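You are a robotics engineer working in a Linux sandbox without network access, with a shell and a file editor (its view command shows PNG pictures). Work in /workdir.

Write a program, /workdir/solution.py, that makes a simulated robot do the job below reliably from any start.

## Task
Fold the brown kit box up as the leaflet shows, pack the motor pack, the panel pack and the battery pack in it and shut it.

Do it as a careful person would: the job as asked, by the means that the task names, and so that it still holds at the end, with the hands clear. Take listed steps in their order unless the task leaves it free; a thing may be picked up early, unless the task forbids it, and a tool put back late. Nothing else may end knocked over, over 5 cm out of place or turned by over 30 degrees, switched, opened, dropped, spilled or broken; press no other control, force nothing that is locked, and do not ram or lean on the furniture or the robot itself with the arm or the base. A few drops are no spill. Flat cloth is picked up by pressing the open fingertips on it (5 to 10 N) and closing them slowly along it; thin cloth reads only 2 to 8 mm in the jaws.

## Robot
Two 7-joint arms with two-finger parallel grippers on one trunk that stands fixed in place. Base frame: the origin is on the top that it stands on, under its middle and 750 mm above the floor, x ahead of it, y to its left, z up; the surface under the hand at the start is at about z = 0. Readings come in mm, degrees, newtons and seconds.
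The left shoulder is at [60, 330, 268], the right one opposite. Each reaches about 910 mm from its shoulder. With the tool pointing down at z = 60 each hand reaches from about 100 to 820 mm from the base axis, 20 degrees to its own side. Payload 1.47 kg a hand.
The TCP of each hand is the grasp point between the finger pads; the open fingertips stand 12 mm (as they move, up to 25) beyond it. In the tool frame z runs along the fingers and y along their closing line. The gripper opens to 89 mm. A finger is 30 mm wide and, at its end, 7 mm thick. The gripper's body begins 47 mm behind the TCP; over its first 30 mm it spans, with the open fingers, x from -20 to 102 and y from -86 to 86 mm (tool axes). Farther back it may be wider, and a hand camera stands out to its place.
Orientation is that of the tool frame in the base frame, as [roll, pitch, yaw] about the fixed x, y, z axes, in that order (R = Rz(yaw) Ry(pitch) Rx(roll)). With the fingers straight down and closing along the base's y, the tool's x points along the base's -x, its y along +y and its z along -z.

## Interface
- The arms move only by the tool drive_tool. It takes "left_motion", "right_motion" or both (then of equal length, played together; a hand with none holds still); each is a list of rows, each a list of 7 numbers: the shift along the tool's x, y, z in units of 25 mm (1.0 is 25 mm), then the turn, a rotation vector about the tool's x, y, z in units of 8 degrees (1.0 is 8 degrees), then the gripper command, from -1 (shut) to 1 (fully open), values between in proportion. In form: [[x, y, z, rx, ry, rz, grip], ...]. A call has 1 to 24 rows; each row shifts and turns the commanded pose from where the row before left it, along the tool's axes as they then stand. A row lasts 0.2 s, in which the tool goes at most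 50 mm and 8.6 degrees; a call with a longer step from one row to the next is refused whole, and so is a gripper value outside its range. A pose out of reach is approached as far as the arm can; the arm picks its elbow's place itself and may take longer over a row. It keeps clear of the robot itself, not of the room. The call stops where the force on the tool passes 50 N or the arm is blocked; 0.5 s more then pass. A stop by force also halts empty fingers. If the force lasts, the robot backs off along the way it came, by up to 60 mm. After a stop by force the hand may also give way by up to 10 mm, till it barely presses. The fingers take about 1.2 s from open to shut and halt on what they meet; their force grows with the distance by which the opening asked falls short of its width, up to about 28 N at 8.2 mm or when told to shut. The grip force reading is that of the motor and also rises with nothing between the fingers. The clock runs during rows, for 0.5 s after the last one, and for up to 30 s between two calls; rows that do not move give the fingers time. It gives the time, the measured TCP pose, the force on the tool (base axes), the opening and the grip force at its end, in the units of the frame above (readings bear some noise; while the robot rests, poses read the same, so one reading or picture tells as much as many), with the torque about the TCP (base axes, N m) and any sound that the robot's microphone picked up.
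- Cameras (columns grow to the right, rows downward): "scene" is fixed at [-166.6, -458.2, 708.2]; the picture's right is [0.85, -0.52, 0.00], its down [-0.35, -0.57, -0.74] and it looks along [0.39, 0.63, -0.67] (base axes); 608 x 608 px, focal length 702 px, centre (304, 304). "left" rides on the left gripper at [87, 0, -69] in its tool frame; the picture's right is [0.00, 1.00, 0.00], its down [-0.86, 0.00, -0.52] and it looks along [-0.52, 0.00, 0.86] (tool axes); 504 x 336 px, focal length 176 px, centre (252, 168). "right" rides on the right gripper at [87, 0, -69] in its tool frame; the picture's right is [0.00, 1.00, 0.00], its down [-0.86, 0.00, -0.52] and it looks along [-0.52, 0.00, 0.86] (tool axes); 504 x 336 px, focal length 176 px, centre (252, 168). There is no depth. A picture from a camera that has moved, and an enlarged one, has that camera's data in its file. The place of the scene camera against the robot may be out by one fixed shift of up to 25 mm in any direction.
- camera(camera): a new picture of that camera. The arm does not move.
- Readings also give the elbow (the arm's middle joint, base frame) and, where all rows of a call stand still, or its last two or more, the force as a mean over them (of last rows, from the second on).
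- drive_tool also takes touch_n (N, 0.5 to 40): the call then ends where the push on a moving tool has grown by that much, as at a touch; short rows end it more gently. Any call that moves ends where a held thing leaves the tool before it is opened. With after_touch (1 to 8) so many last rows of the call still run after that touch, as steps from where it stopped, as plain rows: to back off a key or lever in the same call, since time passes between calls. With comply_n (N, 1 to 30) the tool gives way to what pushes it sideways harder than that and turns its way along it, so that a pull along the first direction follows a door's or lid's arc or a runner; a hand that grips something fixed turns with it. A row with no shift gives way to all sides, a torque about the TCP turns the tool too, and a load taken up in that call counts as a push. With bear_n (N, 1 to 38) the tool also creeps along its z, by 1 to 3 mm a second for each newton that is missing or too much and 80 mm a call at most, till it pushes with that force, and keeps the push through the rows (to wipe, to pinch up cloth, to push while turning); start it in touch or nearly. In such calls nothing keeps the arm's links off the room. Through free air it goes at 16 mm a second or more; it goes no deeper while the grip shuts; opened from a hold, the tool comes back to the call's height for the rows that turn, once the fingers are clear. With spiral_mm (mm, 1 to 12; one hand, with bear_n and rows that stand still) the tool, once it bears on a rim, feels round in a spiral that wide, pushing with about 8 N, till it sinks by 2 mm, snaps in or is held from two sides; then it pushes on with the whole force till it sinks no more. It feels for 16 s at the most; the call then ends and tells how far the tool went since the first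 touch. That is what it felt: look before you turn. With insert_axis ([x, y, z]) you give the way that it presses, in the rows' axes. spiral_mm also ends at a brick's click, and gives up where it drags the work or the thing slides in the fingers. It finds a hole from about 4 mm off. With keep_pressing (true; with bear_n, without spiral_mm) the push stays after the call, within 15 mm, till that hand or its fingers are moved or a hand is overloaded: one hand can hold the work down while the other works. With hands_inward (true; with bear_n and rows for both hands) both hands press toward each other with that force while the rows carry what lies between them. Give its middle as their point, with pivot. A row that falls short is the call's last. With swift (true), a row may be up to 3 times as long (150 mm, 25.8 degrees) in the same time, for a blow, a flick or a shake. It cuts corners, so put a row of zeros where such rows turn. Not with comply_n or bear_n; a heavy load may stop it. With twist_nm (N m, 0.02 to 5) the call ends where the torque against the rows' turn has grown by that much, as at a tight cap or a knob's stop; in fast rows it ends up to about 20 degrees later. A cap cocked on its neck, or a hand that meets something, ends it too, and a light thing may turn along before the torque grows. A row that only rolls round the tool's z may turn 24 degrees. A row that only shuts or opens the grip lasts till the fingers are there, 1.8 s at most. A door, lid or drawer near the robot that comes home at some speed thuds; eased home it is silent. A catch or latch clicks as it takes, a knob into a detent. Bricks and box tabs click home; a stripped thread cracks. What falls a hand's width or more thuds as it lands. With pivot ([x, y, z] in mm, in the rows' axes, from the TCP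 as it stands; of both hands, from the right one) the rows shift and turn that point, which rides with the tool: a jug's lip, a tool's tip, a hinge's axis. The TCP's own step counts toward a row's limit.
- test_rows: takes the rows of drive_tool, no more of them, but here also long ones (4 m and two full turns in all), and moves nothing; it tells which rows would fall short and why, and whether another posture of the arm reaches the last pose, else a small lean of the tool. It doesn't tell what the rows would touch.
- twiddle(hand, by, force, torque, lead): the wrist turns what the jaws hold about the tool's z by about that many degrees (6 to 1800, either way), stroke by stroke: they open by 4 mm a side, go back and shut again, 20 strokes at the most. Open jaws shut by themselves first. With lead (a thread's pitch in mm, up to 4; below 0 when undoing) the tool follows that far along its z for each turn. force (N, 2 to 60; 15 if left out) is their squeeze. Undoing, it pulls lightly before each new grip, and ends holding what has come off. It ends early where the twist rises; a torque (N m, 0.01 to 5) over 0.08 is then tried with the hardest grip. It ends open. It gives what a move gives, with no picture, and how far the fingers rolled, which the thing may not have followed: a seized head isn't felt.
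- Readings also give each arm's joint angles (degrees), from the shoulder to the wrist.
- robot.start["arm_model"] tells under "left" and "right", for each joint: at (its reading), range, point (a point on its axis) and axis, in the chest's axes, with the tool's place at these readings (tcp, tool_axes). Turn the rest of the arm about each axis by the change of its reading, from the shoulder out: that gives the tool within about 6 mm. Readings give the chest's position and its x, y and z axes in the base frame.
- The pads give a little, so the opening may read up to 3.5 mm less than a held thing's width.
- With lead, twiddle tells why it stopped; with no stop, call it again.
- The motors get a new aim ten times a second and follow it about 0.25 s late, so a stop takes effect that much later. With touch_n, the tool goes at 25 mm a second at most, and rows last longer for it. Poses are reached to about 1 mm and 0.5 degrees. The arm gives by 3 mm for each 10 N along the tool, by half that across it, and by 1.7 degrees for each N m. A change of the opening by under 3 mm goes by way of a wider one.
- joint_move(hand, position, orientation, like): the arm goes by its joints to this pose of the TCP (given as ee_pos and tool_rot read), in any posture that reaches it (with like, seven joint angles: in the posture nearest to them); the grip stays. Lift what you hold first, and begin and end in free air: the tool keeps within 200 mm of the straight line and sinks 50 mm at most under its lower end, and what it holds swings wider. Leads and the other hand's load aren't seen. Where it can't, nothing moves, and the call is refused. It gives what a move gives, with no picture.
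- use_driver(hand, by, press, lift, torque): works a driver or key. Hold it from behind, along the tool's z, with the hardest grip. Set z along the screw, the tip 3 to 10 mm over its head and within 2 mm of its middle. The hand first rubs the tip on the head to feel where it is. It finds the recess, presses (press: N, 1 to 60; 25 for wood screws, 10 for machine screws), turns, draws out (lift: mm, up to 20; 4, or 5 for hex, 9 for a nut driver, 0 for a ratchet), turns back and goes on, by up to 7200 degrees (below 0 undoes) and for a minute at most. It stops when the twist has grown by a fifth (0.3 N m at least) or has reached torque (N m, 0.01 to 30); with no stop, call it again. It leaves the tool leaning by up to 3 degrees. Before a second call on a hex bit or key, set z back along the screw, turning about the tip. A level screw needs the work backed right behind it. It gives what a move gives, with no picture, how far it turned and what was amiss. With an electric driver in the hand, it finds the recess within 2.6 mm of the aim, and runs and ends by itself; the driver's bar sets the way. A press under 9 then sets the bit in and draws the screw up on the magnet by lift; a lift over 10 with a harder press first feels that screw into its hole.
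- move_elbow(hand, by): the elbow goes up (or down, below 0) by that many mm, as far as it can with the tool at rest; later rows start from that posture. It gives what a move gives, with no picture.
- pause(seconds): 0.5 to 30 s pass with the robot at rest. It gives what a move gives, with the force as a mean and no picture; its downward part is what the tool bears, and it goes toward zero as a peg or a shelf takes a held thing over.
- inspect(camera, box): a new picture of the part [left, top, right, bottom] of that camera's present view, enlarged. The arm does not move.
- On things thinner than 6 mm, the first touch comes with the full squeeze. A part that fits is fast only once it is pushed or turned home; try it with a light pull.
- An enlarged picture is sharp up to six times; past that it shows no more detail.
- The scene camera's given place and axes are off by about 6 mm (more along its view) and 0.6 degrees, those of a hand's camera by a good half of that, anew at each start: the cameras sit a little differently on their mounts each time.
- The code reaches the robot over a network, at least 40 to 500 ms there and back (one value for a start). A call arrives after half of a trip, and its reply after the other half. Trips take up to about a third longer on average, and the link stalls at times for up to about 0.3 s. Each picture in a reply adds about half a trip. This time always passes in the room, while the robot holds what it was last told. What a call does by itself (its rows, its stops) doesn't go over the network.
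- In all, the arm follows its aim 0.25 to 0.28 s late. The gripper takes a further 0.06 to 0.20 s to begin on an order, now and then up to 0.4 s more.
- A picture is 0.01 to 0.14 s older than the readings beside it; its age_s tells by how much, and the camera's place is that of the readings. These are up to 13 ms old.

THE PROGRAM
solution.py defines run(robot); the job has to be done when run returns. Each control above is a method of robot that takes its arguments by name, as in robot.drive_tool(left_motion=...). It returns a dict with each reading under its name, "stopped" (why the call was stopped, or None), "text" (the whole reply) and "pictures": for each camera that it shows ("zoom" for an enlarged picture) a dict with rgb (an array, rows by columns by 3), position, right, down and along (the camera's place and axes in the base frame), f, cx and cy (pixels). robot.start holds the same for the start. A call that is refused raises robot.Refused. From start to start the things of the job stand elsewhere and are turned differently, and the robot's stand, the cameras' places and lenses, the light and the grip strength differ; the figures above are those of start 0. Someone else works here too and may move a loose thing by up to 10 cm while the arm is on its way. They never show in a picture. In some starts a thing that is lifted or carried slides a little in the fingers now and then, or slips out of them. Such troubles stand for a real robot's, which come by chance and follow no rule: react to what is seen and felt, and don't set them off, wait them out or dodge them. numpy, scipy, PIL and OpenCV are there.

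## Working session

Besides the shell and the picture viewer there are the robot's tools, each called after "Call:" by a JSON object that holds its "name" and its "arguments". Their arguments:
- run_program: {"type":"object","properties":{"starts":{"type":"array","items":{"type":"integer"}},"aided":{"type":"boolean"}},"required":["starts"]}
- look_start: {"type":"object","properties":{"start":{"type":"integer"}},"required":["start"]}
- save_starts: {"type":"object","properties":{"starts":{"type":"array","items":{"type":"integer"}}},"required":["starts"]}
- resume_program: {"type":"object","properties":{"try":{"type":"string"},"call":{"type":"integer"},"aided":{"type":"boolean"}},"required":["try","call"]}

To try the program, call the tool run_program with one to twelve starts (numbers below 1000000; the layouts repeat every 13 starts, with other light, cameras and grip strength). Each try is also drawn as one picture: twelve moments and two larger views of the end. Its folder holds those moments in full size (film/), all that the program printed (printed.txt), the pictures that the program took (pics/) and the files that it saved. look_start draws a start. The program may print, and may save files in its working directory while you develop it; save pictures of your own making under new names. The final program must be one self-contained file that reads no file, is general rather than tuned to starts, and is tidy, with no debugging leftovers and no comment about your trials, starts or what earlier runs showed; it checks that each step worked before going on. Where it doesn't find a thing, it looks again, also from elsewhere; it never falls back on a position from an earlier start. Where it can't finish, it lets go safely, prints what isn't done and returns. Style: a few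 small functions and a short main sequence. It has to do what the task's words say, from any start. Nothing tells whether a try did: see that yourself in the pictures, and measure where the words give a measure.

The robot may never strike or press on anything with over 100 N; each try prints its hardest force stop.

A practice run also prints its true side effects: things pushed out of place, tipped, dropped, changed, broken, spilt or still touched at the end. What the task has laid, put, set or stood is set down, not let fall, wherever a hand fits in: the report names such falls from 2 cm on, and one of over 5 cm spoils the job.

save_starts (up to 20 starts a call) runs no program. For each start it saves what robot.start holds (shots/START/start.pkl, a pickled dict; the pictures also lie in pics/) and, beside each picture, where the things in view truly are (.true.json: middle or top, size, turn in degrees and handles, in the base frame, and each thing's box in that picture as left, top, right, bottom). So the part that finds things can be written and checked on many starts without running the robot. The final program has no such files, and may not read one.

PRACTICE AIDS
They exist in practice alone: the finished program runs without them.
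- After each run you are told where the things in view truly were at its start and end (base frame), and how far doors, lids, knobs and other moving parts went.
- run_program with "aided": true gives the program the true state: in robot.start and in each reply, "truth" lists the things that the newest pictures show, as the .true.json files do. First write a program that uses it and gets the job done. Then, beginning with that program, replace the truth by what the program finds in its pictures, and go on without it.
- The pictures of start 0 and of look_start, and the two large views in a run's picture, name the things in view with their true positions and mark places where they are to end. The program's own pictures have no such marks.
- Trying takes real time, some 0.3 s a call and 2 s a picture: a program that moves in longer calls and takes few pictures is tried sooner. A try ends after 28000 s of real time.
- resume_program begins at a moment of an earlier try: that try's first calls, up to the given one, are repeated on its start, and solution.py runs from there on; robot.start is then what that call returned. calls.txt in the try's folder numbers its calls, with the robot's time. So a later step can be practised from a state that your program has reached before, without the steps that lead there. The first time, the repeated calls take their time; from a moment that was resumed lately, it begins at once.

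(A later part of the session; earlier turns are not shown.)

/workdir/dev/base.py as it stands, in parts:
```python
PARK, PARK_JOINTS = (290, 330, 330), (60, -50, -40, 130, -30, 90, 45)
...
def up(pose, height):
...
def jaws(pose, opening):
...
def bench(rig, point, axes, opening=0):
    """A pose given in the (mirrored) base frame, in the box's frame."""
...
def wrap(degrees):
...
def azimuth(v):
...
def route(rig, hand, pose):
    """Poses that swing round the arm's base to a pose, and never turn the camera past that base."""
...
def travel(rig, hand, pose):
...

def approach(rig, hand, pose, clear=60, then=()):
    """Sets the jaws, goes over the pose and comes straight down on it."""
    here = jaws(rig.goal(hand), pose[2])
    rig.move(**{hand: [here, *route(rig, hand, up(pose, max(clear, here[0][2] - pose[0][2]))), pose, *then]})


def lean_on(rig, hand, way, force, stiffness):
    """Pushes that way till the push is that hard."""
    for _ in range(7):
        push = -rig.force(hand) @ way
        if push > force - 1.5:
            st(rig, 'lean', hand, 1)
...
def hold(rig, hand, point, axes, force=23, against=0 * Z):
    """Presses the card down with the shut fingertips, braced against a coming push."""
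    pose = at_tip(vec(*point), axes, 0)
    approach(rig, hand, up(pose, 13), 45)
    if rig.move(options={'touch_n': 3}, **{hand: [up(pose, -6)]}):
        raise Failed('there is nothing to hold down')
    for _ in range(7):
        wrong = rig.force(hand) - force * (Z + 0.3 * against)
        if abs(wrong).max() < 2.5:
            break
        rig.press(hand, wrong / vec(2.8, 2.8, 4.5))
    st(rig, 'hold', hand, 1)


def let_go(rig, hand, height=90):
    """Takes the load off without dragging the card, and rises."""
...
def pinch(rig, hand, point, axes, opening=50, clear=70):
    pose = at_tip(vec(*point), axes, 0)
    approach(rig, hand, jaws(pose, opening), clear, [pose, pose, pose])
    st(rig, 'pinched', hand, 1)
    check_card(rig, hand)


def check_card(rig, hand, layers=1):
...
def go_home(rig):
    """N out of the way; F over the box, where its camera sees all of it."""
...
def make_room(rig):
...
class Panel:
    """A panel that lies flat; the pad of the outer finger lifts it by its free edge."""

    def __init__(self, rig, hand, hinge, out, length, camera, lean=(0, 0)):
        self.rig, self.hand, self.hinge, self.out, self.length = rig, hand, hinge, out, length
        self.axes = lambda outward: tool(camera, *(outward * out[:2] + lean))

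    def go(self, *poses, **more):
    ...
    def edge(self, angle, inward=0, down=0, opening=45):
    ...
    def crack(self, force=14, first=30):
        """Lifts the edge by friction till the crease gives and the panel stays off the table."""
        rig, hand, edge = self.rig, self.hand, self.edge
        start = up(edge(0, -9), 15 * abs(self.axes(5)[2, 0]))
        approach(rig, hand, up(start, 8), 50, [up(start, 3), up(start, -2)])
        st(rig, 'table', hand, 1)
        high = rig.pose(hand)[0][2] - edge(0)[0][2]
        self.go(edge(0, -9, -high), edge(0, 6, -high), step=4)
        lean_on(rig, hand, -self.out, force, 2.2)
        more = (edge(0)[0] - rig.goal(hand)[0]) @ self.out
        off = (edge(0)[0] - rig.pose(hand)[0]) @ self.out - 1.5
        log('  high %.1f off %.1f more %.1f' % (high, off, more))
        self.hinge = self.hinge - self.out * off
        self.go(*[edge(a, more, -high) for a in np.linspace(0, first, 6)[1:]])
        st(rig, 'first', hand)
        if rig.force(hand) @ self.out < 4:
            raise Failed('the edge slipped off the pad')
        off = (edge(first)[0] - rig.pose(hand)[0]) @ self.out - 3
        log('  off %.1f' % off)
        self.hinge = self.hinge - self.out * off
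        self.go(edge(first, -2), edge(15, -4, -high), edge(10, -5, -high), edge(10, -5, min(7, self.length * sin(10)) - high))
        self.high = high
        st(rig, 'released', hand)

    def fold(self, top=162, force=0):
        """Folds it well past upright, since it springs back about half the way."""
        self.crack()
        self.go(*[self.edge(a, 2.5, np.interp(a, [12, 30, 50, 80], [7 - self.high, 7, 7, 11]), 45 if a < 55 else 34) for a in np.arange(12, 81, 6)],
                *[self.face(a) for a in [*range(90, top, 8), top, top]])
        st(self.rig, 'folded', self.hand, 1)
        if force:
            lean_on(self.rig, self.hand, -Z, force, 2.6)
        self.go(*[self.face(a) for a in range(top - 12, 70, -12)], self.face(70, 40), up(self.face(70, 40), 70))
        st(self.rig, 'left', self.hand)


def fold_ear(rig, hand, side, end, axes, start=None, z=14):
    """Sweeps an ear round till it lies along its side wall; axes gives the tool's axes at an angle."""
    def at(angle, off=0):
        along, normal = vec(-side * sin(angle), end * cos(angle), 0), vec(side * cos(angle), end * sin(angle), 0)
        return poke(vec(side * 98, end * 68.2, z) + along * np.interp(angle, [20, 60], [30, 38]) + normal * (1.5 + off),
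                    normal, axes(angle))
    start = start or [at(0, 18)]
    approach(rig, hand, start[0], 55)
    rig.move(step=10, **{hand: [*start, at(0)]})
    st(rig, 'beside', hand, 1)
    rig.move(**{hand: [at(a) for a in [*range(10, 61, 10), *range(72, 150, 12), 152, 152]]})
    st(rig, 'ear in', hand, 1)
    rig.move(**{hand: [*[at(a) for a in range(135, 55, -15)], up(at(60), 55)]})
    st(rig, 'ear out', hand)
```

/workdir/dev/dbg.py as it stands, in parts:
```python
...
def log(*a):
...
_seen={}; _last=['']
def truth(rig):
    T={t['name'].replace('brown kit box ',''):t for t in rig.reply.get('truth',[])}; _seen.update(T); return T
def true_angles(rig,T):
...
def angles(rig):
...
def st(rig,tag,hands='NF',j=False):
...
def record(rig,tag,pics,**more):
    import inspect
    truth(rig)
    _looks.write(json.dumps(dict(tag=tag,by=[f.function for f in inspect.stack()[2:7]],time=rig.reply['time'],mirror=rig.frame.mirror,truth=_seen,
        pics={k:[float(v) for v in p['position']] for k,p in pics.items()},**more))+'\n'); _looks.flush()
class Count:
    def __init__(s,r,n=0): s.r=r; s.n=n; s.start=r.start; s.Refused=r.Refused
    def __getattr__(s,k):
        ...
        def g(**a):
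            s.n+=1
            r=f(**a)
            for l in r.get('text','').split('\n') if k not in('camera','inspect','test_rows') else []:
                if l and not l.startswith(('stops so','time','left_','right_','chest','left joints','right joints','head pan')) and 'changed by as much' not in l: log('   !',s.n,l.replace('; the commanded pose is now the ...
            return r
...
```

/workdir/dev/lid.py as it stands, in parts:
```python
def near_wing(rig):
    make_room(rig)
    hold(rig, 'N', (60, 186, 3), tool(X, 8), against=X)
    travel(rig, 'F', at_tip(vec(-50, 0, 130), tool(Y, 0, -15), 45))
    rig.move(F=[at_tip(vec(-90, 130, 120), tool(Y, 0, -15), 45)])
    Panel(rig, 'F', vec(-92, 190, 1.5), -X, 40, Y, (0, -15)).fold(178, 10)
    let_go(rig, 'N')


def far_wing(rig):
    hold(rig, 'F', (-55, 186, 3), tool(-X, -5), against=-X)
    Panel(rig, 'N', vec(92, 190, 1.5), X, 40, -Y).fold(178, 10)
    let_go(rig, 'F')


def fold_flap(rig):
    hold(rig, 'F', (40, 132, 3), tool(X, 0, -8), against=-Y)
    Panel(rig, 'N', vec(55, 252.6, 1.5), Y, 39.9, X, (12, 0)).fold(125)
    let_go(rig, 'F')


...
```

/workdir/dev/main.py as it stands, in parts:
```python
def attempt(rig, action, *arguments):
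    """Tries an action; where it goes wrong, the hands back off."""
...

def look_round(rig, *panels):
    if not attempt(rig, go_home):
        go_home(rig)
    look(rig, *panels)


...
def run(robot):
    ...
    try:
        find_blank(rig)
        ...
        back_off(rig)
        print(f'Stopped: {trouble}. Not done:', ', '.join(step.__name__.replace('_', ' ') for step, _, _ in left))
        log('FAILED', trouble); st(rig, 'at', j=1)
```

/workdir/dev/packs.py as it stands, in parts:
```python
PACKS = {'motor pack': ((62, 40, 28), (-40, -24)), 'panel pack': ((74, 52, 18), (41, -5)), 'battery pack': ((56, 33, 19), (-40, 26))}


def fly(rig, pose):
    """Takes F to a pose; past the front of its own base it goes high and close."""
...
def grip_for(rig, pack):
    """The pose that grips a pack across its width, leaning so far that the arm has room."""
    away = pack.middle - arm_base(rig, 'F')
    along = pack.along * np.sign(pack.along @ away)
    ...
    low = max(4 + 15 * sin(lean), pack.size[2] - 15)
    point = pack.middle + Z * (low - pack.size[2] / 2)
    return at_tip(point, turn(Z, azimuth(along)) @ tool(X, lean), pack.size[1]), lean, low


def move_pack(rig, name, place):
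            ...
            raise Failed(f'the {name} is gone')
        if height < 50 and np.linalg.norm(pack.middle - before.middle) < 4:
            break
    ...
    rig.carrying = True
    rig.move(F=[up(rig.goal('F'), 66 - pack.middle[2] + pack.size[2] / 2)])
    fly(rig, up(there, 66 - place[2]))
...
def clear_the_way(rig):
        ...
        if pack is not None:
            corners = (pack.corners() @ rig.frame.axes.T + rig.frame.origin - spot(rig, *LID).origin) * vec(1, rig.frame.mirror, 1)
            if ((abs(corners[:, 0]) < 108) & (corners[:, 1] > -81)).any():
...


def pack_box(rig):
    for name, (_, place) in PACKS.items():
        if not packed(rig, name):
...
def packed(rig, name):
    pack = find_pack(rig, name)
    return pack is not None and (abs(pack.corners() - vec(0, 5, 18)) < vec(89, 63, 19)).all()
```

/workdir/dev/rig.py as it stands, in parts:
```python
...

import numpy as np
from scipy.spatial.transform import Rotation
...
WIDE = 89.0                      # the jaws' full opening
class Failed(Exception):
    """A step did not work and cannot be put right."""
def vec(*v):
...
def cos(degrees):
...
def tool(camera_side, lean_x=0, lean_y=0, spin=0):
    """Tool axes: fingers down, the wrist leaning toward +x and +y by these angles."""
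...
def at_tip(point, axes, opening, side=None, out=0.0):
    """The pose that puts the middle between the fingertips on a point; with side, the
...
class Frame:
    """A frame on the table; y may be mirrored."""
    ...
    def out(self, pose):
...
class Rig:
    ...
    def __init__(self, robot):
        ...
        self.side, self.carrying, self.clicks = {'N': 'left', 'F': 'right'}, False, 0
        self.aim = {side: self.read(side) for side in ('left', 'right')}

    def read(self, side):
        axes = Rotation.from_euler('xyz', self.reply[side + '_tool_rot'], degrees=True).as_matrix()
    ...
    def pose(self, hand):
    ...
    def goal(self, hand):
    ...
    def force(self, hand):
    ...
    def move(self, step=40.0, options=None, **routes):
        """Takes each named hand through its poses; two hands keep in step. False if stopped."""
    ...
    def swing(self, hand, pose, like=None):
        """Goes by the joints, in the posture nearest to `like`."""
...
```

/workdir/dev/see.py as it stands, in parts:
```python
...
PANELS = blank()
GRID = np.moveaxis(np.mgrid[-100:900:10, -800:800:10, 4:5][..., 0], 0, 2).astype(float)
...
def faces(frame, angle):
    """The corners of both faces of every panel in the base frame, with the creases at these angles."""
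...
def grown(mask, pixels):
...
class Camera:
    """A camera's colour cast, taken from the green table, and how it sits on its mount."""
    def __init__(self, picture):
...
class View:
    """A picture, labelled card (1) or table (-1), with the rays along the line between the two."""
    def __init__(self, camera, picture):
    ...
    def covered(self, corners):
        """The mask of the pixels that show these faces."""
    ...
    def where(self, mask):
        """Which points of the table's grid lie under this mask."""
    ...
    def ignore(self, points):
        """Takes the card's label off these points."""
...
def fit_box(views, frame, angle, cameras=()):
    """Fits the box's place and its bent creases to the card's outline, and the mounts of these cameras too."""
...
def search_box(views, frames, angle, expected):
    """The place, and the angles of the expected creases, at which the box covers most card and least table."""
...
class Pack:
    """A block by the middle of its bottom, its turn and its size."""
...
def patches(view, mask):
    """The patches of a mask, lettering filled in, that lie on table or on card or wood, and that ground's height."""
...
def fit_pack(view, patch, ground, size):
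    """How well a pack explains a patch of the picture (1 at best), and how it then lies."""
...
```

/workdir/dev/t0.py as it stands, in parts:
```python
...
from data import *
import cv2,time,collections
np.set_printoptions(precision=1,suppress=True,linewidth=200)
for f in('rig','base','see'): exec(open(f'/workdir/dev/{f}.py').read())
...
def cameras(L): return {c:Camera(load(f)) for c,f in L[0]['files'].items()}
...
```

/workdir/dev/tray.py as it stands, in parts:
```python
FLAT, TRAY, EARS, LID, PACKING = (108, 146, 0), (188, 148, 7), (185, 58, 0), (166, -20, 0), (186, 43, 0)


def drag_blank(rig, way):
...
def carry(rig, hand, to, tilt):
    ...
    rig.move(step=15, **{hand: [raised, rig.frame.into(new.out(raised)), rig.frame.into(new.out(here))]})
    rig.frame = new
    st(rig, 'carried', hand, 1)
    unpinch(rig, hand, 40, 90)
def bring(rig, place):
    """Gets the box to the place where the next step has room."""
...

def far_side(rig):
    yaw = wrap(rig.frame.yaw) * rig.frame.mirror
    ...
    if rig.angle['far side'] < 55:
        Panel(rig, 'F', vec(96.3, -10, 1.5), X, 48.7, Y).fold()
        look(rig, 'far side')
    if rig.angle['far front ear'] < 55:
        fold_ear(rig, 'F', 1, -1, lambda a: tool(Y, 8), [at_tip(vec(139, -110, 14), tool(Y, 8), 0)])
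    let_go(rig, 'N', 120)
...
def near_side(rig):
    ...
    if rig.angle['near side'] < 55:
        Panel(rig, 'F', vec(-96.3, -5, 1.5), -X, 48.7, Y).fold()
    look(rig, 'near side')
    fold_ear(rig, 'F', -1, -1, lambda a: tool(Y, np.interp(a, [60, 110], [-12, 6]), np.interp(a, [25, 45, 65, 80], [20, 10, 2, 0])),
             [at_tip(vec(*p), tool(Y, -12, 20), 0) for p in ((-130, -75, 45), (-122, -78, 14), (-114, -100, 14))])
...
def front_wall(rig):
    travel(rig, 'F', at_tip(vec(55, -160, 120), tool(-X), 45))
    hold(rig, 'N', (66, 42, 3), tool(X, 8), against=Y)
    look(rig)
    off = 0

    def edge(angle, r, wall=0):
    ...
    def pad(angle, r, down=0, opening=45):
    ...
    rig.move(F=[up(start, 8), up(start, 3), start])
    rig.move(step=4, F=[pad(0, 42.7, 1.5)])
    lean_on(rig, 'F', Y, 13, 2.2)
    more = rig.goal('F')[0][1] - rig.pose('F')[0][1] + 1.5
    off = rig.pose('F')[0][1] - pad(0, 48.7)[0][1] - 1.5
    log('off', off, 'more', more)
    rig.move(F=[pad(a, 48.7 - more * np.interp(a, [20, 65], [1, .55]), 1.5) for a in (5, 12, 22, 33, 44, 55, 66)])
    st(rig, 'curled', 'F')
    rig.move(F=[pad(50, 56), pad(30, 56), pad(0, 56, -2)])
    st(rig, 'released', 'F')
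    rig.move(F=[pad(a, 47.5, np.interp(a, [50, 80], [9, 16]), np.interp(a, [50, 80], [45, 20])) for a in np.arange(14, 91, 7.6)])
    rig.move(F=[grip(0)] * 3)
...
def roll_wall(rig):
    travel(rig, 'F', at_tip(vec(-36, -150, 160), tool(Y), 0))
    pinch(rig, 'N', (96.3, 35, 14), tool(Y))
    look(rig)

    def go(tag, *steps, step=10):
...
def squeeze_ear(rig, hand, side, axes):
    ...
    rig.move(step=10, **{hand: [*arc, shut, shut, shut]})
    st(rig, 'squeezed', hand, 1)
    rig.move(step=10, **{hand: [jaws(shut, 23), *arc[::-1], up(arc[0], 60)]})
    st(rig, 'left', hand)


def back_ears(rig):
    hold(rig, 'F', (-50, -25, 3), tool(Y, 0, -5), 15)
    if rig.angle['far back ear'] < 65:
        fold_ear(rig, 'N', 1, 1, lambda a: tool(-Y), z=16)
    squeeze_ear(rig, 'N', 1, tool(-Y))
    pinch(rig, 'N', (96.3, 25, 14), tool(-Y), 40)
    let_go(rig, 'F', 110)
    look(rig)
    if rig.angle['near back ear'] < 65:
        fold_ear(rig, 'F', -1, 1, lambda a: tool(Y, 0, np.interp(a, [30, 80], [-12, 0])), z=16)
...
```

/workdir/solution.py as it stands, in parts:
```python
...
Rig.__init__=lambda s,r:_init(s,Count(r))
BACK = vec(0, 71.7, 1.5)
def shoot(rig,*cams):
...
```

```bash
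cd /workdir; mkdir -p dev/old/v059; cp dev/*.py dev/old/v059/; cat > dev/look.py <<'E'


def snap(rig, hand):
    side = rig.side[hand]
    picture = rig.robot.camera(camera=side)['pictures'][side]
    if side not in rig.cameras:
        rig.cameras[side] = Camera(picture)
    view = View(rig.cameras[side], picture)
    view.ignore(rig.clutter)
    return view


def recognise(rig, views, frames, expected):
    """Finds the box, starting from these places, and measures the expected creases. False if it is not there."""
    frame, angle = fit_box(views, *search_box(views, frames, rig.angle, expected))
    shown = np.concatenate([view.label[view.covered(faces(frame, angle))] for view in views])
    if (shown > 0).sum() < 3000 + 8 * (shown < 0).sum():
        return False
    rig.frame = frame
    rig.angle.update({name: angle[name] for name in expected})
    return True


def look(rig, expected=None):
    """Checks in the middle of a step that the box is still where it was."""
    before = rig.frame
    if not recognise(rig, [snap(rig, hand) for hand in 'NF'], [before], expected or {}):
        raise Failed('the box is not to be seen')
    if np.linalg.norm(rig.frame.origin - before.origin) > 12 or abs(rig.frame.yaw - before.yaw) > 6:
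        raise Failed('the box has been moved')


def look_round(rig, expected=None):
    """Takes the hands home and finds the box, if need be from further places."""
    if not attempt(rig, go_home):
        go_home(rig)
    old = rig.frame
    frames = [Frame(*(old.origin + way * 70)[:2], old.yaw, old.mirror) for way in (0 * X, X, -X, Y, -Y)]
    views = [snap(rig, hand) for hand in 'NF']
    if recognise(rig, views, frames, expected or {}):
        return
    for point, spin in (((200, 0, 280), 70), ((250, -150, 280), 30)):
        travel(rig, 'F', bench(rig, point, tool(X, spin=spin), WIDE))
        views.append(snap(rig, 'F'))
        if recognise(rig, views, frames, {**rig.angle, **(expected or {})}):
            return go_home(rig)
    raise Failed('the box is not to be seen')


def find_blank(rig):
    """Finds the flat blank; the hand at its lid's end is N from here on."""
    rig.move(**{hand: [up(rig.goal(hand), max(1, 350 - rig.goal(hand)[0][2]))] for hand in 'NF'})
    views, frames = [], [Frame(150, y, yaw) for y in (0, -200, 200) for yaw in range(0, 360, 60)]
    for spin in (0, 30, -30):
        for hand, mirror in (('N', 1), ('F', -1)):
            rig.swing(hand, Frame(mirror=mirror).out(at_tip(vec(*PARK), tool(X, spin=spin), WIDE)), PARK_JOINTS)
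        views += [snap(rig, hand) for hand in 'NF']
        if recognise(rig, views, frames, {}):
            mirror = 1 if cos(rig.frame.yaw) > 0 else -1
            rig.frame = Frame(*rig.frame.origin[:2], wrap(rig.frame.yaw + 90 - 90 * mirror), mirror)
            rig.side = dict(zip('NF', ('left', 'right')[::mirror]))
            return look_round(rig)
    raise Failed('the blank is not to be seen')


def survey(rig):
    """Shows each hand camera the blank from three sides: that tells how it sits, and what else is brown."""
    views = [snap(rig, hand) for hand in 'NF']
    for hand, point, spins in (('F', (190, 30, 170), (90, 10, -70)), ('N', (250, 210, 190), (70, -10, -90))):
        for spin in spins:
            travel(rig, hand, bench(rig, point, tool(X, spin=spin), WIDE))
            views.append(snap(rig, hand))
        make_room(rig)
    look(rig)
    rig.frame, _ = fit_box(views, rig.frame, rig.angle, rig.cameras.values())
    corners = faces(rig.frame, rig.angle)
    rig.clutter = GRID[np.any([view.where((view.label > 0) & ~grown(view.covered(corners), 8)) for view in views], 0)]


def find_pack(rig, name):
    """The pack as F's camera sees it now, in the box's frame; None if it does not."""
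    view = snap(rig, 'F')
    size, coloured, _ = PACKS[name]
    mask = coloured(*view.rgb.transpose(2, 0, 1)) & (view.rgb[..., 1] > 8)
    found = [(score - doubt, pack) for patch, ground in patches(view, mask)
             for doubt, lying in ((0, vec(*size)), (0.08, vec(*size)[[0, 2, 1]]))
             for score, pack in [fit_pack(view, patch, ground, lying)]]
    score, pack = max(found, key=lambda entry: entry[0], default=(0, None))
    if score > 0.6:
        return Pack(rig.frame.axes.T @ (pack.bottom - rig.frame.origin), azimuth(rig.frame.axes.T @ pack.along), pack.size)


def search_pack(rig, name):
    pack = find_pack(rig, name)
    for point, spin in (((250, -170, 220), 20), ((210, -520, 220), -50), ((280, -330, 260), 0), ((170, 40, 260), 60)):
        if pack is None:
            fly(rig, bench(rig, point, tool(X, spin=spin), WIDE))
            pack = find_pack(rig, name)
    if pack is None:
        raise Failed(f'the {name} is not to be seen')
    return pack


def free_place(rig):
    """The spot in front of F's base with the most bare table round it."""
    fly(rig, bench(rig, (290, -300, 260), tool(X), WIDE))
    view = snap(rig, 'F')
    taken = GRID[~view.where(view.label < 0)] * (1, rig.frame.mirror, 0)
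    room, point = max((np.linalg.norm(taken - (x, y, 0), axis=1).min(), (x, y, 0)) for x in range(230, 310, 10) for y in range(-400, -200, 10))
    if room < 45:
        raise Failed('there is no room to set a pack aside')
    return bench(rig, point, tool(X))[0] * (1, 1, 0)
E
python3 - <<'E'
import re
def sub(f,*pairs):
    s=open(f).read()
    for a,b in zip(pairs[::2],pairs[1::2]):
        assert s.count(a)==1,(f,a,s.count(a)); s=s.replace(a,b)
    open(f,'w').write(s)
sub('dev/rig.py','import numpy','import cv2\nimport numpy',
"""        self.aim = {side: self.read(side) for side in ('left', 'right')}
""","""        self.aim = {side: self.read(side) for side in ('left', 'right')}
        self.cameras, self.clutter, self.angle = {}, np.zeros((0, 3)), dict.fromkeys(PANELS, 0.0)
""")
sub('dev/base.py','''def approach(rig, hand, pose, clear=60, then=()):
    """Sets the jaws, goes over the pose and comes straight down on it."""
    here = jaws(rig.goal(hand), pose[2])
    rig.move(**{hand: [here, *route(rig, hand, up(pose, max(clear, here[0][2] - pose[0][2]))), pose, *then]})
''','''def approach(rig, hand, pose, clear=60, then=()):
    """Sets the jaws, goes over the pose and comes straight down on it."""
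    here = jaws(rig.goal(hand), pose[2])
    rig.move(**{hand: [here, *route(rig, hand, up(pose, max(clear, here[0][2] - pose[0][2]))), pose, *then]})


def hover(rig, hand, pose, height):
    """Stops over a pose, to see that the box has stayed where it was."""
    approach(rig, hand, up(pose, height), 0)
    look(rig)
''',
"""    approach(rig, hand, up(pose, 13), 45)
""","""    hover(rig, hand, pose, 62)
    rig.move(**{hand: [up(pose, 13)]})
""",
"""    approach(rig, hand, jaws(pose, opening), clear, [pose, pose, pose])
""","""    hover(rig, hand, jaws(pose, opening), clear)
    rig.move(**{hand: [jaws(pose, opening), pose, pose, pose]})
""",
'''    def __init__(self, rig, hand, hinge, out, length, camera, lean=(0, 0)):
        self.rig, self.hand, self.hinge, self.out, self.length = rig, hand, hinge, out, length
''','''    def __init__(self, rig, hand, name, hinge, out, length, camera, lean=(0, 0)):
        self.rig, self.hand, self.hinge, self.out, self.length = rig, hand, hinge, out, length
        self.angle, self.high = rig.angle[name], 0
''',
'''        high = rig.pose(hand)[0][2] - edge(0)[0][2]
        self.go(edge(0, -9, -high), edge(0, 6, -high), step=4)
''','''        high = self.high = rig.pose(hand)[0][2] - edge(0)[0][2]
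        self.go(edge(0, -9, -high), edge(0, 7, -high), step=4)
        if rig.force(hand) @ self.out < 2.5:
            log('no edge')
            return
''',
'''        self.high = high
''','',
'''        self.crack()
        self.go(*[self.edge(a, 2.5, np.interp(a, [12, 30, 50, 80], [7 - self.high, 7, 7, 11]), 45 if a < 55 else 34) for a in np.arange(12, 81, 6)],
''','''        if self.angle < 25:
            self.crack()
        else:
            approach(self.rig, self.hand, self.edge(12, -3, 3, 80))
        self.go(*[self.edge(a, 2.5, np.interp(a, [12, 30, 50, 80], [7 - self.high, 7, 7, 11]), 45 if a < 55 else 34) for a in np.arange(12, 81, 6)],
''')
sub('dev/tray.py',
"PACKING = (108, 146, 0), (188, 148, 7), (185, 58, 0), (166, -20, 0), (186, 43, 0)\n","PACKING = (108, 146, 0), (188, 148, 7), (185, 58, 0), (166, -20, 0), (186, 43, 0)\nBACK = vec(0, 71.7, 1.5)         # on the crease between floor and back wall\n",
"    rig.frame = new\n","    rig.frame, rig.angle['floor'] = new, tilt / 4\n",
"""        Panel(rig, 'F', vec(96.3, -10, 1.5), X, 48.7, Y).fold()
        look(rig, 'far side')
    if rig.angle['far front ear'] < 55:
        fold_ear(""","""        Panel(rig, 'F', 'far side', vec(96.3, -10, 1.5), X, 48.7, Y).fold()
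        check_side(rig, 'far')
    fold_ear(""",
"""        Panel(rig, 'F', vec(-96.3, -5, 1.5), -X, 48.7, Y).fold()
    look(rig, 'near side')
""","""        Panel(rig, 'F', 'near side', vec(-96.3, -5, 1.5), -X, 48.7, Y).fold()
        check_side(rig, 'near')
""",
"def far_side(rig):","""def check_side(rig, side):
    look(rig, {side + ' side': 74, side + ' front ear': -11, side + ' back ear': -11})
    if rig.angle[side + ' side'] < 55:
        raise Failed(f'the {side} side does not stand')


def far_side(rig):""",
"""against=Y)
    look(rig)
""","""against=Y)
""",
"""    pinch(rig, 'N', (96.3, 35, 14), tool(Y))
    look(rig)
""","""    pinch(rig, 'N', (96.3, 35, 14), tool(Y))
""",
"""70))
    look(rig)
""","""70))
    look(rig, {**ROLLED, 'wall top': 40, 'inner wall': 46})
""",
"BACK = vec","ROLLED = {'front wall': 89, 'wall top': 87, 'inner wall': 92, 'far side': 90, 'near side': 90, 'far front ear': 90, 'near front ear': 90}\nBACK = vec",
"""    st(rig, 'squeezed', hand, 1)
""","""    st(rig, 'squeezed', hand, 1)
    check_card(rig, hand, 2)
    rig.angle['far back ear' if side > 0 else 'near back ear'] = 92
""",
"""    if rig.angle['far back ear'] < 65:
        fold_ear(""","    fold_ear(",
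"""    look(rig)
    if rig.angle['near back ear'] < 65:
        fold_ear(""","""    look(rig)
    fold_ear(""")
sub('dev/lid.py',"'F', vec(-92","'F', 'near wing', vec(-92","'N', vec(92","'N', 'far wing', vec(92","'N', vec(55","'N', 'flap', vec(55")
sub('dev/packs.py',"""PACKS = {'motor pack': ((62, 40, 28), (-40, -24)), 'panel pack': ((74, 52, 18), (41, -5)), 'battery pack': ((56, 33, 19), (-40, 26))}
""","""# size, colour (against a grey table) and place in the box
PACKS = {'motor pack': ((62, 40, 28), lambda r, g, b: (r > 2.15 * g) & (b > 0.8 * g), (-40, -24)),
         'panel pack': ((74, 52, 18), lambda r, g, b: (b > 1.25 * g) & (b > 1.35 * r), (41, -5)),
         'battery pack': ((56, 33, 19), lambda r, g, b: (r < 0.89 * g) & (b < 1.05 * g), (-40, 26))}
""","away = pack.middle -","away = pack.bottom -",
"""    point = pack.middle + Z * (low - pack.size[2] / 2)
    return at_tip(point,""","    return at_tip(pack.bottom + Z * low,",
"pack.middle - before.middle","pack.bottom - before.bottom","66 - pack.middle[2] + pack.size[2] / 2","max(20, 66 - pack.bottom[2])",
"(pack.corners() @","(pack.faces.reshape(-1, 3) @",
"(_, place) in","(_, _, place) in",
"(abs(pack.corners() - vec(0, 5, 18)) < vec(89, 63, 19)).all()","(abs(pack.faces - vec(0, 4, 0)) < vec(94, 68, 50)).all()")
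s=open('dev/main.py').read()
a=s.index('def look_round'); b=s.index('def run')
s=s[:a]+'''# each step, where the box lies for it, the angles at which it leaves the creases and the least that will do
STEPS = (
    (survey, FLAT, {}, {}),
    (far_side, FLAT, {'far side': 74, 'far front ear': 76, 'far back ear': -10}, {'far side': 55, 'far front ear': 55}),
    (near_side, TRAY, {'near side': 70, 'near front ear': 76, 'near back ear': -12}, {'near side': 55, 'near front ear': 55}),
    (front_wall, TRAY, {'front wall': 38, 'wall top': 8, 'inner wall': 22}, {'front wall': 20}),
    (roll_wall, TRAY, ROLLED, {'front wall': 78, 'inner wall': 70}),
    (back_ears, EARS, {'near back ear': 92, 'far back ear': 92}, {'near back ear': 75, 'far back ear': 75}),
    (clear_the_way, EARS, {}, {}),
    (near_wing, LID, {'near wing': 94}, {'near wing': 85}),
    (far_wing, LID, {'far wing': 94}, {'far wing': 85}),
    (fold_flap, LID, {'flap': 65}, {'flap': 48}),
    (back_wall, LID, {'back wall': 31, 'lid': 3}, {'back wall': 18}),
    (pack_box, PACKING, {}, {}),
    (shut_lid, PACKING, {'back wall': 89, 'lid': 92, 'flap': 86}, {'back wall': 82, 'lid': 84}),
)


def achieve(rig, step, place, expected, least):
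    """Does a step, and again if it goes wrong or the panels do not stand at their least angles."""
    for _ in range(4):
        bring(rig, place)
        went_well = attempt(rig, step)
        look_round(rig, expected)
        if went_well and all(rig.angle[panel] >= angle for panel, angle in least.items()):
            log('====', step.__name__, 'done, calls', rig.robot.n); st(rig, 'state', '')
            return
        log('AGAIN', step.__name__); st(rig, 'state', '')
    raise Failed(f'{step.__name__} did not work')


'''+s[b:].replace('for step, _, _ in','for step, *_ in')
open('dev/main.py','w').write(s)
sub('dev/dbg.py',"""    T={t['name'].replace('brown kit box ',''):t for t in rig.reply.get('truth',[])}; _seen.update(T); return T""",
"""    T={t['name'].replace('brown kit box ',''):t for t in rig.robot.truth}; _seen.update(T); return T""",
"s.Refused=r.Refused","s.Refused=r.Refused; s.truth=r.start.get('truth',[])",
"            r=f(**a)\n","            r=f(**a); s.truth=r.get('truth',[]); _seen.update({t['name'].replace('brown kit box ',''):t for t in s.truth})\n",
"[f.function for f in inspect.stack()[2:7]]","[f.function for f in inspect.stack()[3:8]]")
E
cat > dev/dbg2.py <<'E'


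_snap,_recognise,_find_pack=snap,recognise,find_pack
def snap(rig,hand):
    v=_snap(rig,hand); record(rig,'snap',{rig.side[hand]:v.picture},angle={k:float(a) for k,a in rig.angle.items()},frame=[*map(float,rig.frame.origin[:2]),float(rig.frame.yaw)]); return v
def short(n): return (''.join(x[0] for x in n.split()) if ' ' in n else n)+('g' if 'wing' in n else '')
def recognise(rig,views,frames,expected):
    import inspect
    old=rig.frame; ok=_recognise(rig,views,frames,expected); f=rig.frame; s=''; A={}; by=inspect.stack()[1].function
    if 'brown kit box' in _seen:
        t=_seen['brown kit box']; e=f.axes.T@(f.origin-t['centre']); dy=wrap(f.yaw-t['yaw']+(180 if f.mirror<0 else 0))
        s=f"err{e[:2]} {dy:.1f}"+(' BIGERR' if (np.hypot(*e[:2])>3.5 or abs(dy)>1.5) and by!='find_blank' else ''); A=true_angles(rig,_seen)
    log('  see',by,ok,s,'moved',(old.axes.T@(f.origin-old.origin))[:2],' '.join(f"{short(n)}={rig.angle[n]:.0f}/{A.get(n,0):.0f}" for n in expected))
    return ok
def find_pack(rig,name):
    p=_find_pack(rig,name); s=''
    if p is not None and name in _seen:
        t=_seen[name]; c=rig.frame.axes.T@(vec(*t['centre'])-rig.frame.origin)
        s=f"err{p.bottom+Z*p.size[2]/2-c} {(azimuth(rig.frame.axes@p.along)-t['yaw']+90)%180-90:.0f} tilt {t['tilt']}"
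    log('  pack',name,p and p.bottom,p and (round(azimuth(p.along)),p.size[2]),s); return p
E
cat > dev/b.sh <<'E'
#!/bin/bash
cd /workdir; dev/mk.sh dev/rig.py dev/dbg.py dev/see.py dev/base.py dev/look.py dev/tray.py dev/lid.py dev/packs.py dev/main.py dev/dbg2.py; python3 -c "import os;os.chdir('/tmp');exec(open('/workdir/solution.py').read())"
E
dev/b.sh; grep -h "squeezed [0-9]*s .*j\[" runs/059*/log.txt | grep -o ' o[0-9]*' | sort | uniq -c; grep -h -A1 "^table" runs/059*/log.txt | grep lean | head -3; cat dev/dbg.py | tail -22
```

```text
      2  o7
     10  o8
lean 101s  F[122.9  -9.9  25.8] e[8.7 0.1 0.7] F[13  2 -1] o47 j[ 76  24  -7 122  12  36 -27]  box[ 1 -1  2] 0
lean 181s  F[-122.5   -5.2   25.8] e[-8.2 -0.2  0. ] F[-13  -1  -1] o47 j[ 76  19  14 131 -17  30   6]  box[-1  0  2] 0
lean 460s  F[-108.9  184.9   28.4] e[-10.1   0.9   0. ] F[-13   0   0] o48 j[ 89  19   0 136 -22  10  19]  box[0 0 6] 0 t3
    for h in hands:
        p=rig.pose(h); s+=f" {h}{p[0]} e{p[0]-rig.goal(h)[0]} F{np.round(rig.force(h)).astype(int)} o{p[2]:.0f}"
        if j: s+=f" j{np.round(rig.joints(h)).astype(int)}"
    log(tag,f"{rig.reply['time']:.0f}s",s,angles(rig))
def record(rig,tag,pics,**more):
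    import inspect
    truth(rig)
    _looks.write(json.dumps(dict(tag=tag,by=[f.function for f in inspect.stack()[3:8]],time=rig.reply['time'],mirror=rig.frame.mirror,truth=_seen,
        pics={k:[float(v) for v in p['position']] for k,p in pics.items()},**more))+'\n'); _looks.flush()
class Count:
    def __init__(s,r,n=0): s.r=r; s.n=n; s.start=r.start; s.Refused=r.Refused; s.truth=r.start.get('truth',[])
    def __getattr__(s,k):
        f=getattr(s.r,k)
        def g(**a):
            s.n+=1
            r=f(**a); s.truth=r.get('truth',[]); _seen.update({t['name'].replace('brown kit box ',''):t for t in s.truth})
            for l in r.get('text','').split('\n') if k not in('camera','inspect','test_rows') else []:
                if l and not l.startswith(('stops so','time','left_','right_','chest','left joints','right joints','head pan')) and 'changed by as much' not in l: log('   !',s.n,l.replace('; the commanded pose is now the measured one','')[:200])
            return r
        return g
_init=Rig.__init__
Rig.__init__=lambda s,r:_init(s,Count(r))
```

```bash
cd /workdir; cat > dev/sub.py <<'E'
def sub(f,*pairs):
    s=open('/workdir/dev/'+f).read()
    for a,b in zip(pairs[::2],pairs[1::2]):
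        assert s.count(a)==1,(f,a,s.count(a)); s=s.replace(a,b)
    open('/workdir/dev/'+f,'w').write(s)
E
python3 - <<'E'
exec(open('dev/sub.py').read())
sub('tray.py',"""    rig.move(step=4, F=[pad(0, 42.7, 1.5)])
    lean_on(rig, 'F', Y, 13, 2.2)
    more = rig.goal('F')[0][1] - rig.pose('F')[0][1] + 1.5
    off = rig.pose('F')[0][1] - pad(0, 48.7)[0][1] - 1.5
    log('off', off, 'more', more)
    rig.move(F=[pad(a, 48.7 - more * np.interp(a, [20, 65], [1, .55]), 1.5) for a in (5, 12, 22, 33, 44, 55, 66)])
    st(rig, 'curled', 'F')
    rig.move(F=[pad(50, 56), pad(30, 56), pad(0, 56, -2)])
    st(rig, 'released', 'F')
""","""    rig.move(step=4, F=[pad(0, 41.7, 1.5)])
    st(rig, 'at edge', 'F')
    if rig.force('F')[1] < -2.5:
        lean_on(rig, 'F', Y, 13, 2.2)
        more = rig.goal('F')[0][1] - rig.pose('F')[0][1] + 1.5
        off = rig.pose('F')[0][1] - pad(0, 48.7)[0][1] - 1.5
        log('off', off, 'more', more)
        rig.move(F=[pad(a, 48.7 - more * np.interp(a, [20, 65], [1, .55]), 1.5) for a in (5, 12, 22, 33, 44, 55, 66)])
        st(rig, 'curled', 'F')
        rig.move(F=[pad(50, 56), pad(30, 56), pad(0, 56, -2)])
        st(rig, 'released', 'F')
""","""    let_go(rig, 'F', 110)
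    look(rig)
""","""    let_go(rig, 'F', 110)
""")
E
dev/b.sh
```

```text
(no output)
```

Call:
{"name": "run_program", "arguments": {"starts": [14,21], "aided": true}}

```text
start 14: the program ran to its end; ended at 849 s after 467 calls; force stops 0; side effects: none; picture: runs/060_start14/film.png
truly, at the start (base frame, mm): brown kit box middle [180.0, 150.0, 2.0], turned -16.0 degrees; motor pack middle [270.0, -349.0, 22.0], turned 22.0 degrees; brown kit box inside top [180.0, 152.0, 3.0], turned -16.0 degrees; panel pack middle [247.0, -274.0, 17.0], turned 13.0 degrees; battery pack middle [223.0, -200.0, 18.0], turned 25.0 degrees; box leaflet middle [515.0, -29.0, 133.0], turned -108.0 degrees; pack board middle [247.0, -274.0, 4.0], turned 17.0 degrees; brown kit box right front ear middle [268.0, 23.0, 2.0], turned to -0.0 degrees (shut 90.0, open 0.0); brown kit box right side middle [296.0, 117.0, 2.0], turned to 0.0 degrees (shut 90.0, open 0.0); brown kit box right back ear middle [322.0, 208.0, 2.0], turned to 0.0 degrees (shut 90.0, open 0.0); brown kit box front wall middle [153.0, 58.0, 2.0], turned to -0.0 degrees (shut 90.0, open 0.0); brown kit box wall top middle [145.0, 32.0, 2.0], turned to -0.0 degrees (shut 90.0, open 0.0); brown kit box inner wall middle [138.0, 6.0, 2.0], turned to 0.0 degrees (shut 90.0, open 0.0); brown kit box right lid wing middle [339.0, 301.0, 2.0], turned to 0.0 degrees (shut 90.0, open 0.0); brown kit box back wall middle [207.0, 242.0, 2.0], turned to -0.0 degrees (shut 90.0, open 0.0)
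truly, at the end (base frame, mm): brown kit box middle [185.0, 43.0, 2.0], turned 0.0 degrees; motor pack middle [270.0, -349.0, 22.0], turned 22.0 degrees; brown kit box inside top [185.0, 45.0, 3.0], turned 0.0 degrees; panel pack middle [247.0, -274.0, 17.0], turned 13.0 degrees; battery pack middle [223.0, -200.0, 18.0], turned 25.0 degrees; brown kit box wall top middle [185.0, -25.0, 50.0], turned to 87.8 degrees (shut 90.0, open 0.0); brown kit box lid middle [185.0, 210.0, 65.0], turned to -0.5 degrees (shut 90.0, open 0.0); brown kit box right lid wing middle [275.0, 203.0, 81.0], turned to 96.1 degrees (shut 90.0, open 0.0); brown kit box right back ear middle [255.0, 110.0, 26.0], turned to 92.9 degrees (shut 90.0, open 0.0); brown kit box left back ear middle [115.0, 110.0, 26.0], turned to 94.0 degrees (shut 90.0, open 0.0); brown kit box left lid wing middle [95.0, 203.0, 81.0], turned to 95.1 degrees (shut 90.0, open 0.0); brown kit box inner wall middle [185.0, -22.0, 26.0], turned to 91.3 degrees (shut 90.0, open 0.0); brown kit box lid flap middle [185.0, 262.0, 120.0], turned to 69.5 degrees (shut 90.0, open 0.0); brown kit box front wall middle [185.0, -29.0, 26.0], turned to 89.4 degrees (shut 90.0, open 0.0); brown kit box back wall middle [185.0, 135.0, 15.0], turned to 33.6 degrees (shut 90.0, open 0.0); brown kit box right side middle [281.0, 43.0, 26.0], turned to 89.8 degrees (shut 90.0, open 0.0)
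truly, parts that move: brown kit box right front ear turns from 90 (shut) to 0 (open) degrees: -0 at the start, -24.8 to 144.7 on the way, 89.6 at the end; brown kit box right side turns from 90 (shut) to 0 (open) degrees: 0 at the start, 0 to 146.1 on the way, 89.8 at the end; brown kit box right back ear turns from 90 (shut) to 0 (open) degrees: 0 at the start, -24.8 to 172 on the way, 92.9 at the end; brown kit box front wall turns from 90 (shut) to 0 (open) degrees: -0 at the start, -0.2 to 90.6 on the way, 89.4 at the end; brown kit box wall top turns from 90 (shut) to 0 (open) degrees: -0 at the start, -0 to 88.4 on the way, 87.8 at the end; brown kit box inner wall turns from 90 (shut) to 0 (open) degrees: 0 at the start, -0.1 to 109.1 on the way, 91.3 at the end; brown kit box right lid wing turns from 90 (shut) to 0 (open) degrees: 0 at the start, 0 to 172 on the way, 96.1 at the end; brown kit box back wall turns from 90 (shut) to 0 (open) degrees: -0 at the start, -0.4 to 85.4 on the way, 33.6 at the end
pack_box: the motor pack is not to be seen
pack_box: the motor pack is not to be seen
pack_box: the motor pack is not to be seen
pack_box: the motor pack is not to be seen
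Stopped: pack_box did not work. Not done: pack box, shut lid

start 21: the program ran to its end; ended at 774 s after 470 calls; force stops 0; side effects: none; picture: runs/060_start21/film.png
truly, at the start (base frame, mm): brown kit box middle [151.0, -144.0, 2.0], turned -176.0 degrees; motor pack middle [200.0, 269.0, 22.0], turned -178.0 degrees; brown kit box inside top [151.0, -146.0, 3.0], turned -176.0 degrees; panel pack middle [195.0, 191.0, 17.0], turned 173.0 degrees; battery pack middle [191.0, 114.0, 18.0], turned -175.0 degrees; brown kit box left side middle [271.0, -137.0, 2.0], turned to 0.0 degrees (shut 90.0, open 0.0); brown kit box left back ear middle [277.0, -232.0, 2.0], turned to 0.0 degrees (shut 90.0, open 0.0); brown kit box left front ear middle [265.0, -40.0, 2.0], turned to -0.0 degrees (shut 90.0, open 0.0); brown kit box left lid wing middle [273.0, -326.0, 2.0], turned to 0.0 degrees (shut 90.0, open 0.0); pack board middle [195.0, 191.0, 4.0], turned 177.0 degrees; brown kit box back wall middle [157.0, -240.0, 2.0], turned to -0.0 degrees (shut 90.0, open 0.0); brown kit box front wall middle [145.0, -49.0, 2.0], turned to -0.0 degrees (shut 90.0, open 0.0); brown kit box wall top middle [143.0, -21.0, 2.0], turned to -0.0 degrees (shut 90.0, open 0.0); brown kit box inner wall middle [142.0, 5.0, 2.0], turned to 0.0 degrees (shut 90.0, open 0.0); brown kit box lid middle [163.0, -330.0, 2.0], turned to 0.0 degrees (shut 90.0, open 0.0)
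truly, at the end (base frame, mm): brown kit box middle [187.0, -42.0, 2.0], turned 180.0 degrees; motor pack middle [200.0, 269.0, 22.0], turned -178.0 degrees; brown kit box inside top [187.0, -44.0, 3.0], turned 180.0 degrees; panel pack middle [195.0, 191.0, 17.0], turned 173.0 degrees; battery pack middle [191.0, 115.0, 18.0], turned -177.0 degrees; brown kit box wall top middle [188.0, 26.0, 50.0], turned to 87.5 degrees (shut 90.0, open 0.0); brown kit box lid middle [186.0, -206.0, 69.0], turned to -0.3 degrees (shut 90.0, open 0.0); brown kit box lid flap middle [186.0, -256.0, 128.0], turned to 65.6 degrees (shut 90.0, open 0.0); brown kit box right lid wing middle [95.0, -197.0, 86.0], turned to 94.5 degrees (shut 90.0, open 0.0); brown kit box left lid wing middle [276.0, -199.0, 86.0], turned to 97.6 degrees (shut 90.0, open 0.0); brown kit box right back ear middle [117.0, -110.0, 26.0], turned to 90.4 degrees (shut 90.0, open 0.0); brown kit box left back ear middle [256.0, -109.0, 26.0], turned to 93.2 degrees (shut 90.0, open 0.0); brown kit box inner wall middle [188.0, 23.0, 26.0], turned to 91.7 degrees (shut 90.0, open 0.0); brown kit box back wall middle [186.0, -133.0, 16.0], turned to 36.5 degrees (shut 90.0, open 0.0); brown kit box front wall middle [188.0, 30.0, 26.0], turned to 89.4 degrees (shut 90.0, open 0.0); brown kit box right side middle [90.0, -42.0, 26.0], turned to 89.1 degrees (shut 90.0, open 0.0)
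truly, parts that move: brown kit box left side turns from 90 (shut) to 0 (open) degrees: 0 at the start, 0 to 146 on the way, 89.9 at the end; brown kit box left back ear turns from 90 (shut) to 0 (open) degrees: 0 at the start, -24.4 to 172 on the way, 93.2 at the end; brown kit box left front ear turns from 90 (shut) to 0 (open) degrees: -0 at the start, -24.4 to 146.2 on the way, 89.6 at the end; brown kit box left lid wing turns from 90 (shut) to 0 (open) degrees: 0 at the start, 0 to 172 on the way, 97.6 at the end; brown kit box back wall turns from 90 (shut) to 0 (open) degrees: -0 at the start, -0.5 to 89.2 on the way, 36.5 at the end; brown kit box front wall turns from 90 (shut) to 0 (open) degrees: -0 at the start, -0.2 to 90.6 on the way, 89.4 at the end; brown kit box wall top turns from 90 (shut) to 0 (open) degrees: -0 at the start, -0 to 87.8 on the way, 87.5 at the end; brown kit box inner wall turns from 90 (shut) to 0 (open) degrees: 0 at the start, 0 to 109.3 on the way, 91.7 at the end
pack_box: the motor pack is not to be seen
pack_box: the motor pack is not to be seen
pack_box: the motor pack is not to be seen
pack_box: the motor pack is not to be seen
Stopped: pack_box did not work. Not done: pack box, shut lid
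```

```bash
cd /workdir; grep -E ' see |TROUBLE|AGAIN|no edge' runs/060_start14/log.txt | cut -c1-200 | head -48; grep -E 'BIGERR|False' runs/060_start21/log.txt
python3 - <<'E'
exec(open('dev/sub.py').read())
sub('look.py',"""    view = View(rig.cameras[side], picture)
    view.ignore(rig.clutter)
    return view
""","""    return View(rig.cameras[side], picture)
""","""    frame, angle = fit_box(views, *search""","""    for view in views:
        view.ignore(rig.clutter)
    frame, angle = fit_box(views, *search""")
E
dev/b.sh
```

```text
  see find_blank True err[ 1.6 -3.3] -0.5 moved [180.6 146.4] 
  see look_round True err[2.1 1.1] -0.2 moved [0.5 4.4] 
  see look True err[ 2.4 -1.6] -0.2 moved [ 0.3 -2.7] 
  see look_round True err[2.3 1.3] 0.3 moved [-49.2  -7.4] 
  see look True err[ 2.7 -1.9] 0.2 moved [ 0.4 -3.1] 
  see look_round True err[2.3 0.8] -0.2 moved [-15.5  -5.7] 
  see look True err[-1.4 -5.3] -0.3 BIGERR moved [-3.7 -6.1] 
  see look_round True err[-0.3 -1.1] -0.6 moved [-0.  -0.1] 
  see look True err[ 0.  -1.4] -0.4 moved [ 0.4 -0.3] 
  see look True err[ 0.  -1.7] -0.2 moved [ 2.9 -2.4] fs=76/75 ffe=-14/-10 fbe=-9/-10
  see look_round True err[-0.6 -0.9] -0.1 moved [0.3 1.1] fs=70/69 ffe=78/75 fbe=-10/-10
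  see look True err[-0.3 -0.9] -0.1 moved [0.3 0. ] 
  see look_round True err[-0.5 -1.3] -0.2 moved [-0.2  0.7] 
  see look True err[ 0.4 -0.9] -0.4 moved [0.8 0.3] 
  see look True err[-1.  -1.1] 0.2 moved [-1.6 -2.2] ns=78/76 nfe=27/-17 nbe=-16/-17
  see look_round True err[-1.4 -0.9] 0.0 moved [-0.4  0.2] ns=75/74 nfe=76/76 nbe=-17/-17
  see look True err[-0.2 -1. ] -0.1 moved [ 1.2 -0.1] 
  see look_round True err[-0.4 -0.6] -0.6 moved [ 0.6 -0.8] fw=40/42 wt=11/8 iw=23/21
  see look True err[ 0.  -0.2] -0.6 moved [0.5 0.4] 
  see look True err[ 0.6 -1.3] 0.2 moved [0.2 5. ] fw=91/90 wt=47/44 iw=42/45 fs=92/90 ns=88/90 ffe=94/90 nfe=98/90
  see look_round True err[-1.2 -0. ] -0.4 moved [0.1 0.1] fw=89/89 wt=87/88 iw=92/91 fs=89/89 ns=90/90 ffe=90/90 nfe=90/90
  see look True err[0.9 1.9] -0.2 moved [2.1 1.9] 
  see look_round True err[-1.4 -1.1] -0.2 moved [-2.4 -3. ] 
  see look True err[-3.  -0.8] -0.4 moved [-1.6  0.2] 
  see look True err[-1.7 -0.2] -0.7 moved [ 0.3 -1.4] 
  see look_round True err[-1.5 -1. ] -0.0 moved [-0.8 -0.8] nbe=92/94 fbe=92/93
  see look_round True err[-1.5 -1. ] -0.0 moved [0. 0.] 
  see look True err[0.2 0.3] 0.2 moved [1.7 1.3] 
  see look_round True err[-2. -1.] -0.3 moved [-3.  1.] 
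  see look True err[-0.2 -1.3] -0.1 moved [ 1.8 -0.3] 
  see look_round True err[-1.6 -1. ] -0.0 moved [-1.4  0.3] nwg=95/95
  see look True err[-2.5 -1.8] -0.2 moved [-0.9 -0.8] 
  see look_round True err[-1.6 -0.4] -0.0 moved [3.9 2.4] fwg=96/96
  see look True err[ 0.1 -0.5] 0.3 moved [ 1.6 -0.1] 
  see look_round True err[-1.3 -0.5] 0.2 moved [-2.4  4.1] flap=69/69
  see look True err[-1.3  0.1] 0.2 moved [0.  0.6] 
  see look True err[-0.4 -0.7] 0.1 moved [0.9 1.2] 
  see look_round True err[-1.5 -0.9] -0.2 moved [-1.1 -1.2] bw=32/34 lid=2/-0
  see look True err[ 0.4 -0.7] -0.0 moved [1.9 0.2] 
  see look_round True err[-1.2 -0.8] -0.4 moved [-2.2 -0.8] 
TROUBLE pack_box the motor pack is not to be seen
  see look_round True err[-1.2 -0.8] -0.4 moved [-0.  -0.1] 
AGAIN pack_box
TROUBLE pack_box the motor pack is not to be seen
  see look_round True err[-1.1 -0.9] -0.4 moved [ 0.1 -0. ] 
AGAIN pack_box
TROUBLE pack_box the motor pack is not to be seen
  see look_round True err[-1.2 -0.6] -0.4 moved [-0.   0.2] 
  see look_round True err[ 0.2 -4. ] 0.1 BIGERR moved [ 1.6 -1.6] 
  see look True err[ 0.7 -3.8] -0.0 BIGERR moved [0.5 0.2] 
  see look_round True err[ 0.6 -3.5] 0.7 BIGERR moved [-33.8   7. ] 
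  see look True err[-4.4  1.3] 0.4 BIGERR moved [-5.   4.8] 
  see look True err[-0.   4.1] -0.4 BIGERR moved [0.2 3.6] 
```

```bash
cd /workdir; for d in runs/059* runs/060*; do echo $d $(ls $d/pics | grep -c png) $(stat -c '%y' $d/pics/000_scene.png | cut -c12-19) $(stat -c '%y' $d/film.png | cut -c12-19) $(tail -1 $d/calls.txt | cut -c1-60); done; ls runs/060_start14; nproc; uptime
```

```text
runs/059_start0 93 00:00:00 00:00:00 460 835.7 s camera
runs/059_start11 95 00:00:00 00:00:00 490 875.3 s camera
runs/059_start12 99 00:00:00 00:00:00 531 969.3 s camera
runs/059_start2 99 00:00:00 00:00:00 528 903.2 s camera
runs/059_start5 97 00:00:00 00:00:00 511 865.8 s camera
runs/059_start9 97 00:00:00 00:00:00 508 925.0 s camera
runs/060_start14 126 00:00:00 00:00:00 467 848.5 s camera
runs/060_start21 122 00:00:00 00:00:00 470 774.0 s camera
calls.txt
film
film.png
log.txt
looks.jsonl
pics
printed.txt
solution.py
2
 23:24:06 up  6:38,  0 users,  load average: 0.01, 0.05, 0.01
```

```bash
cd /workdir; sed -i 's/before.origin) > 12/before.origin) > 15/' dev/look.py; dev/b.sh
```

```text
(no output)
```

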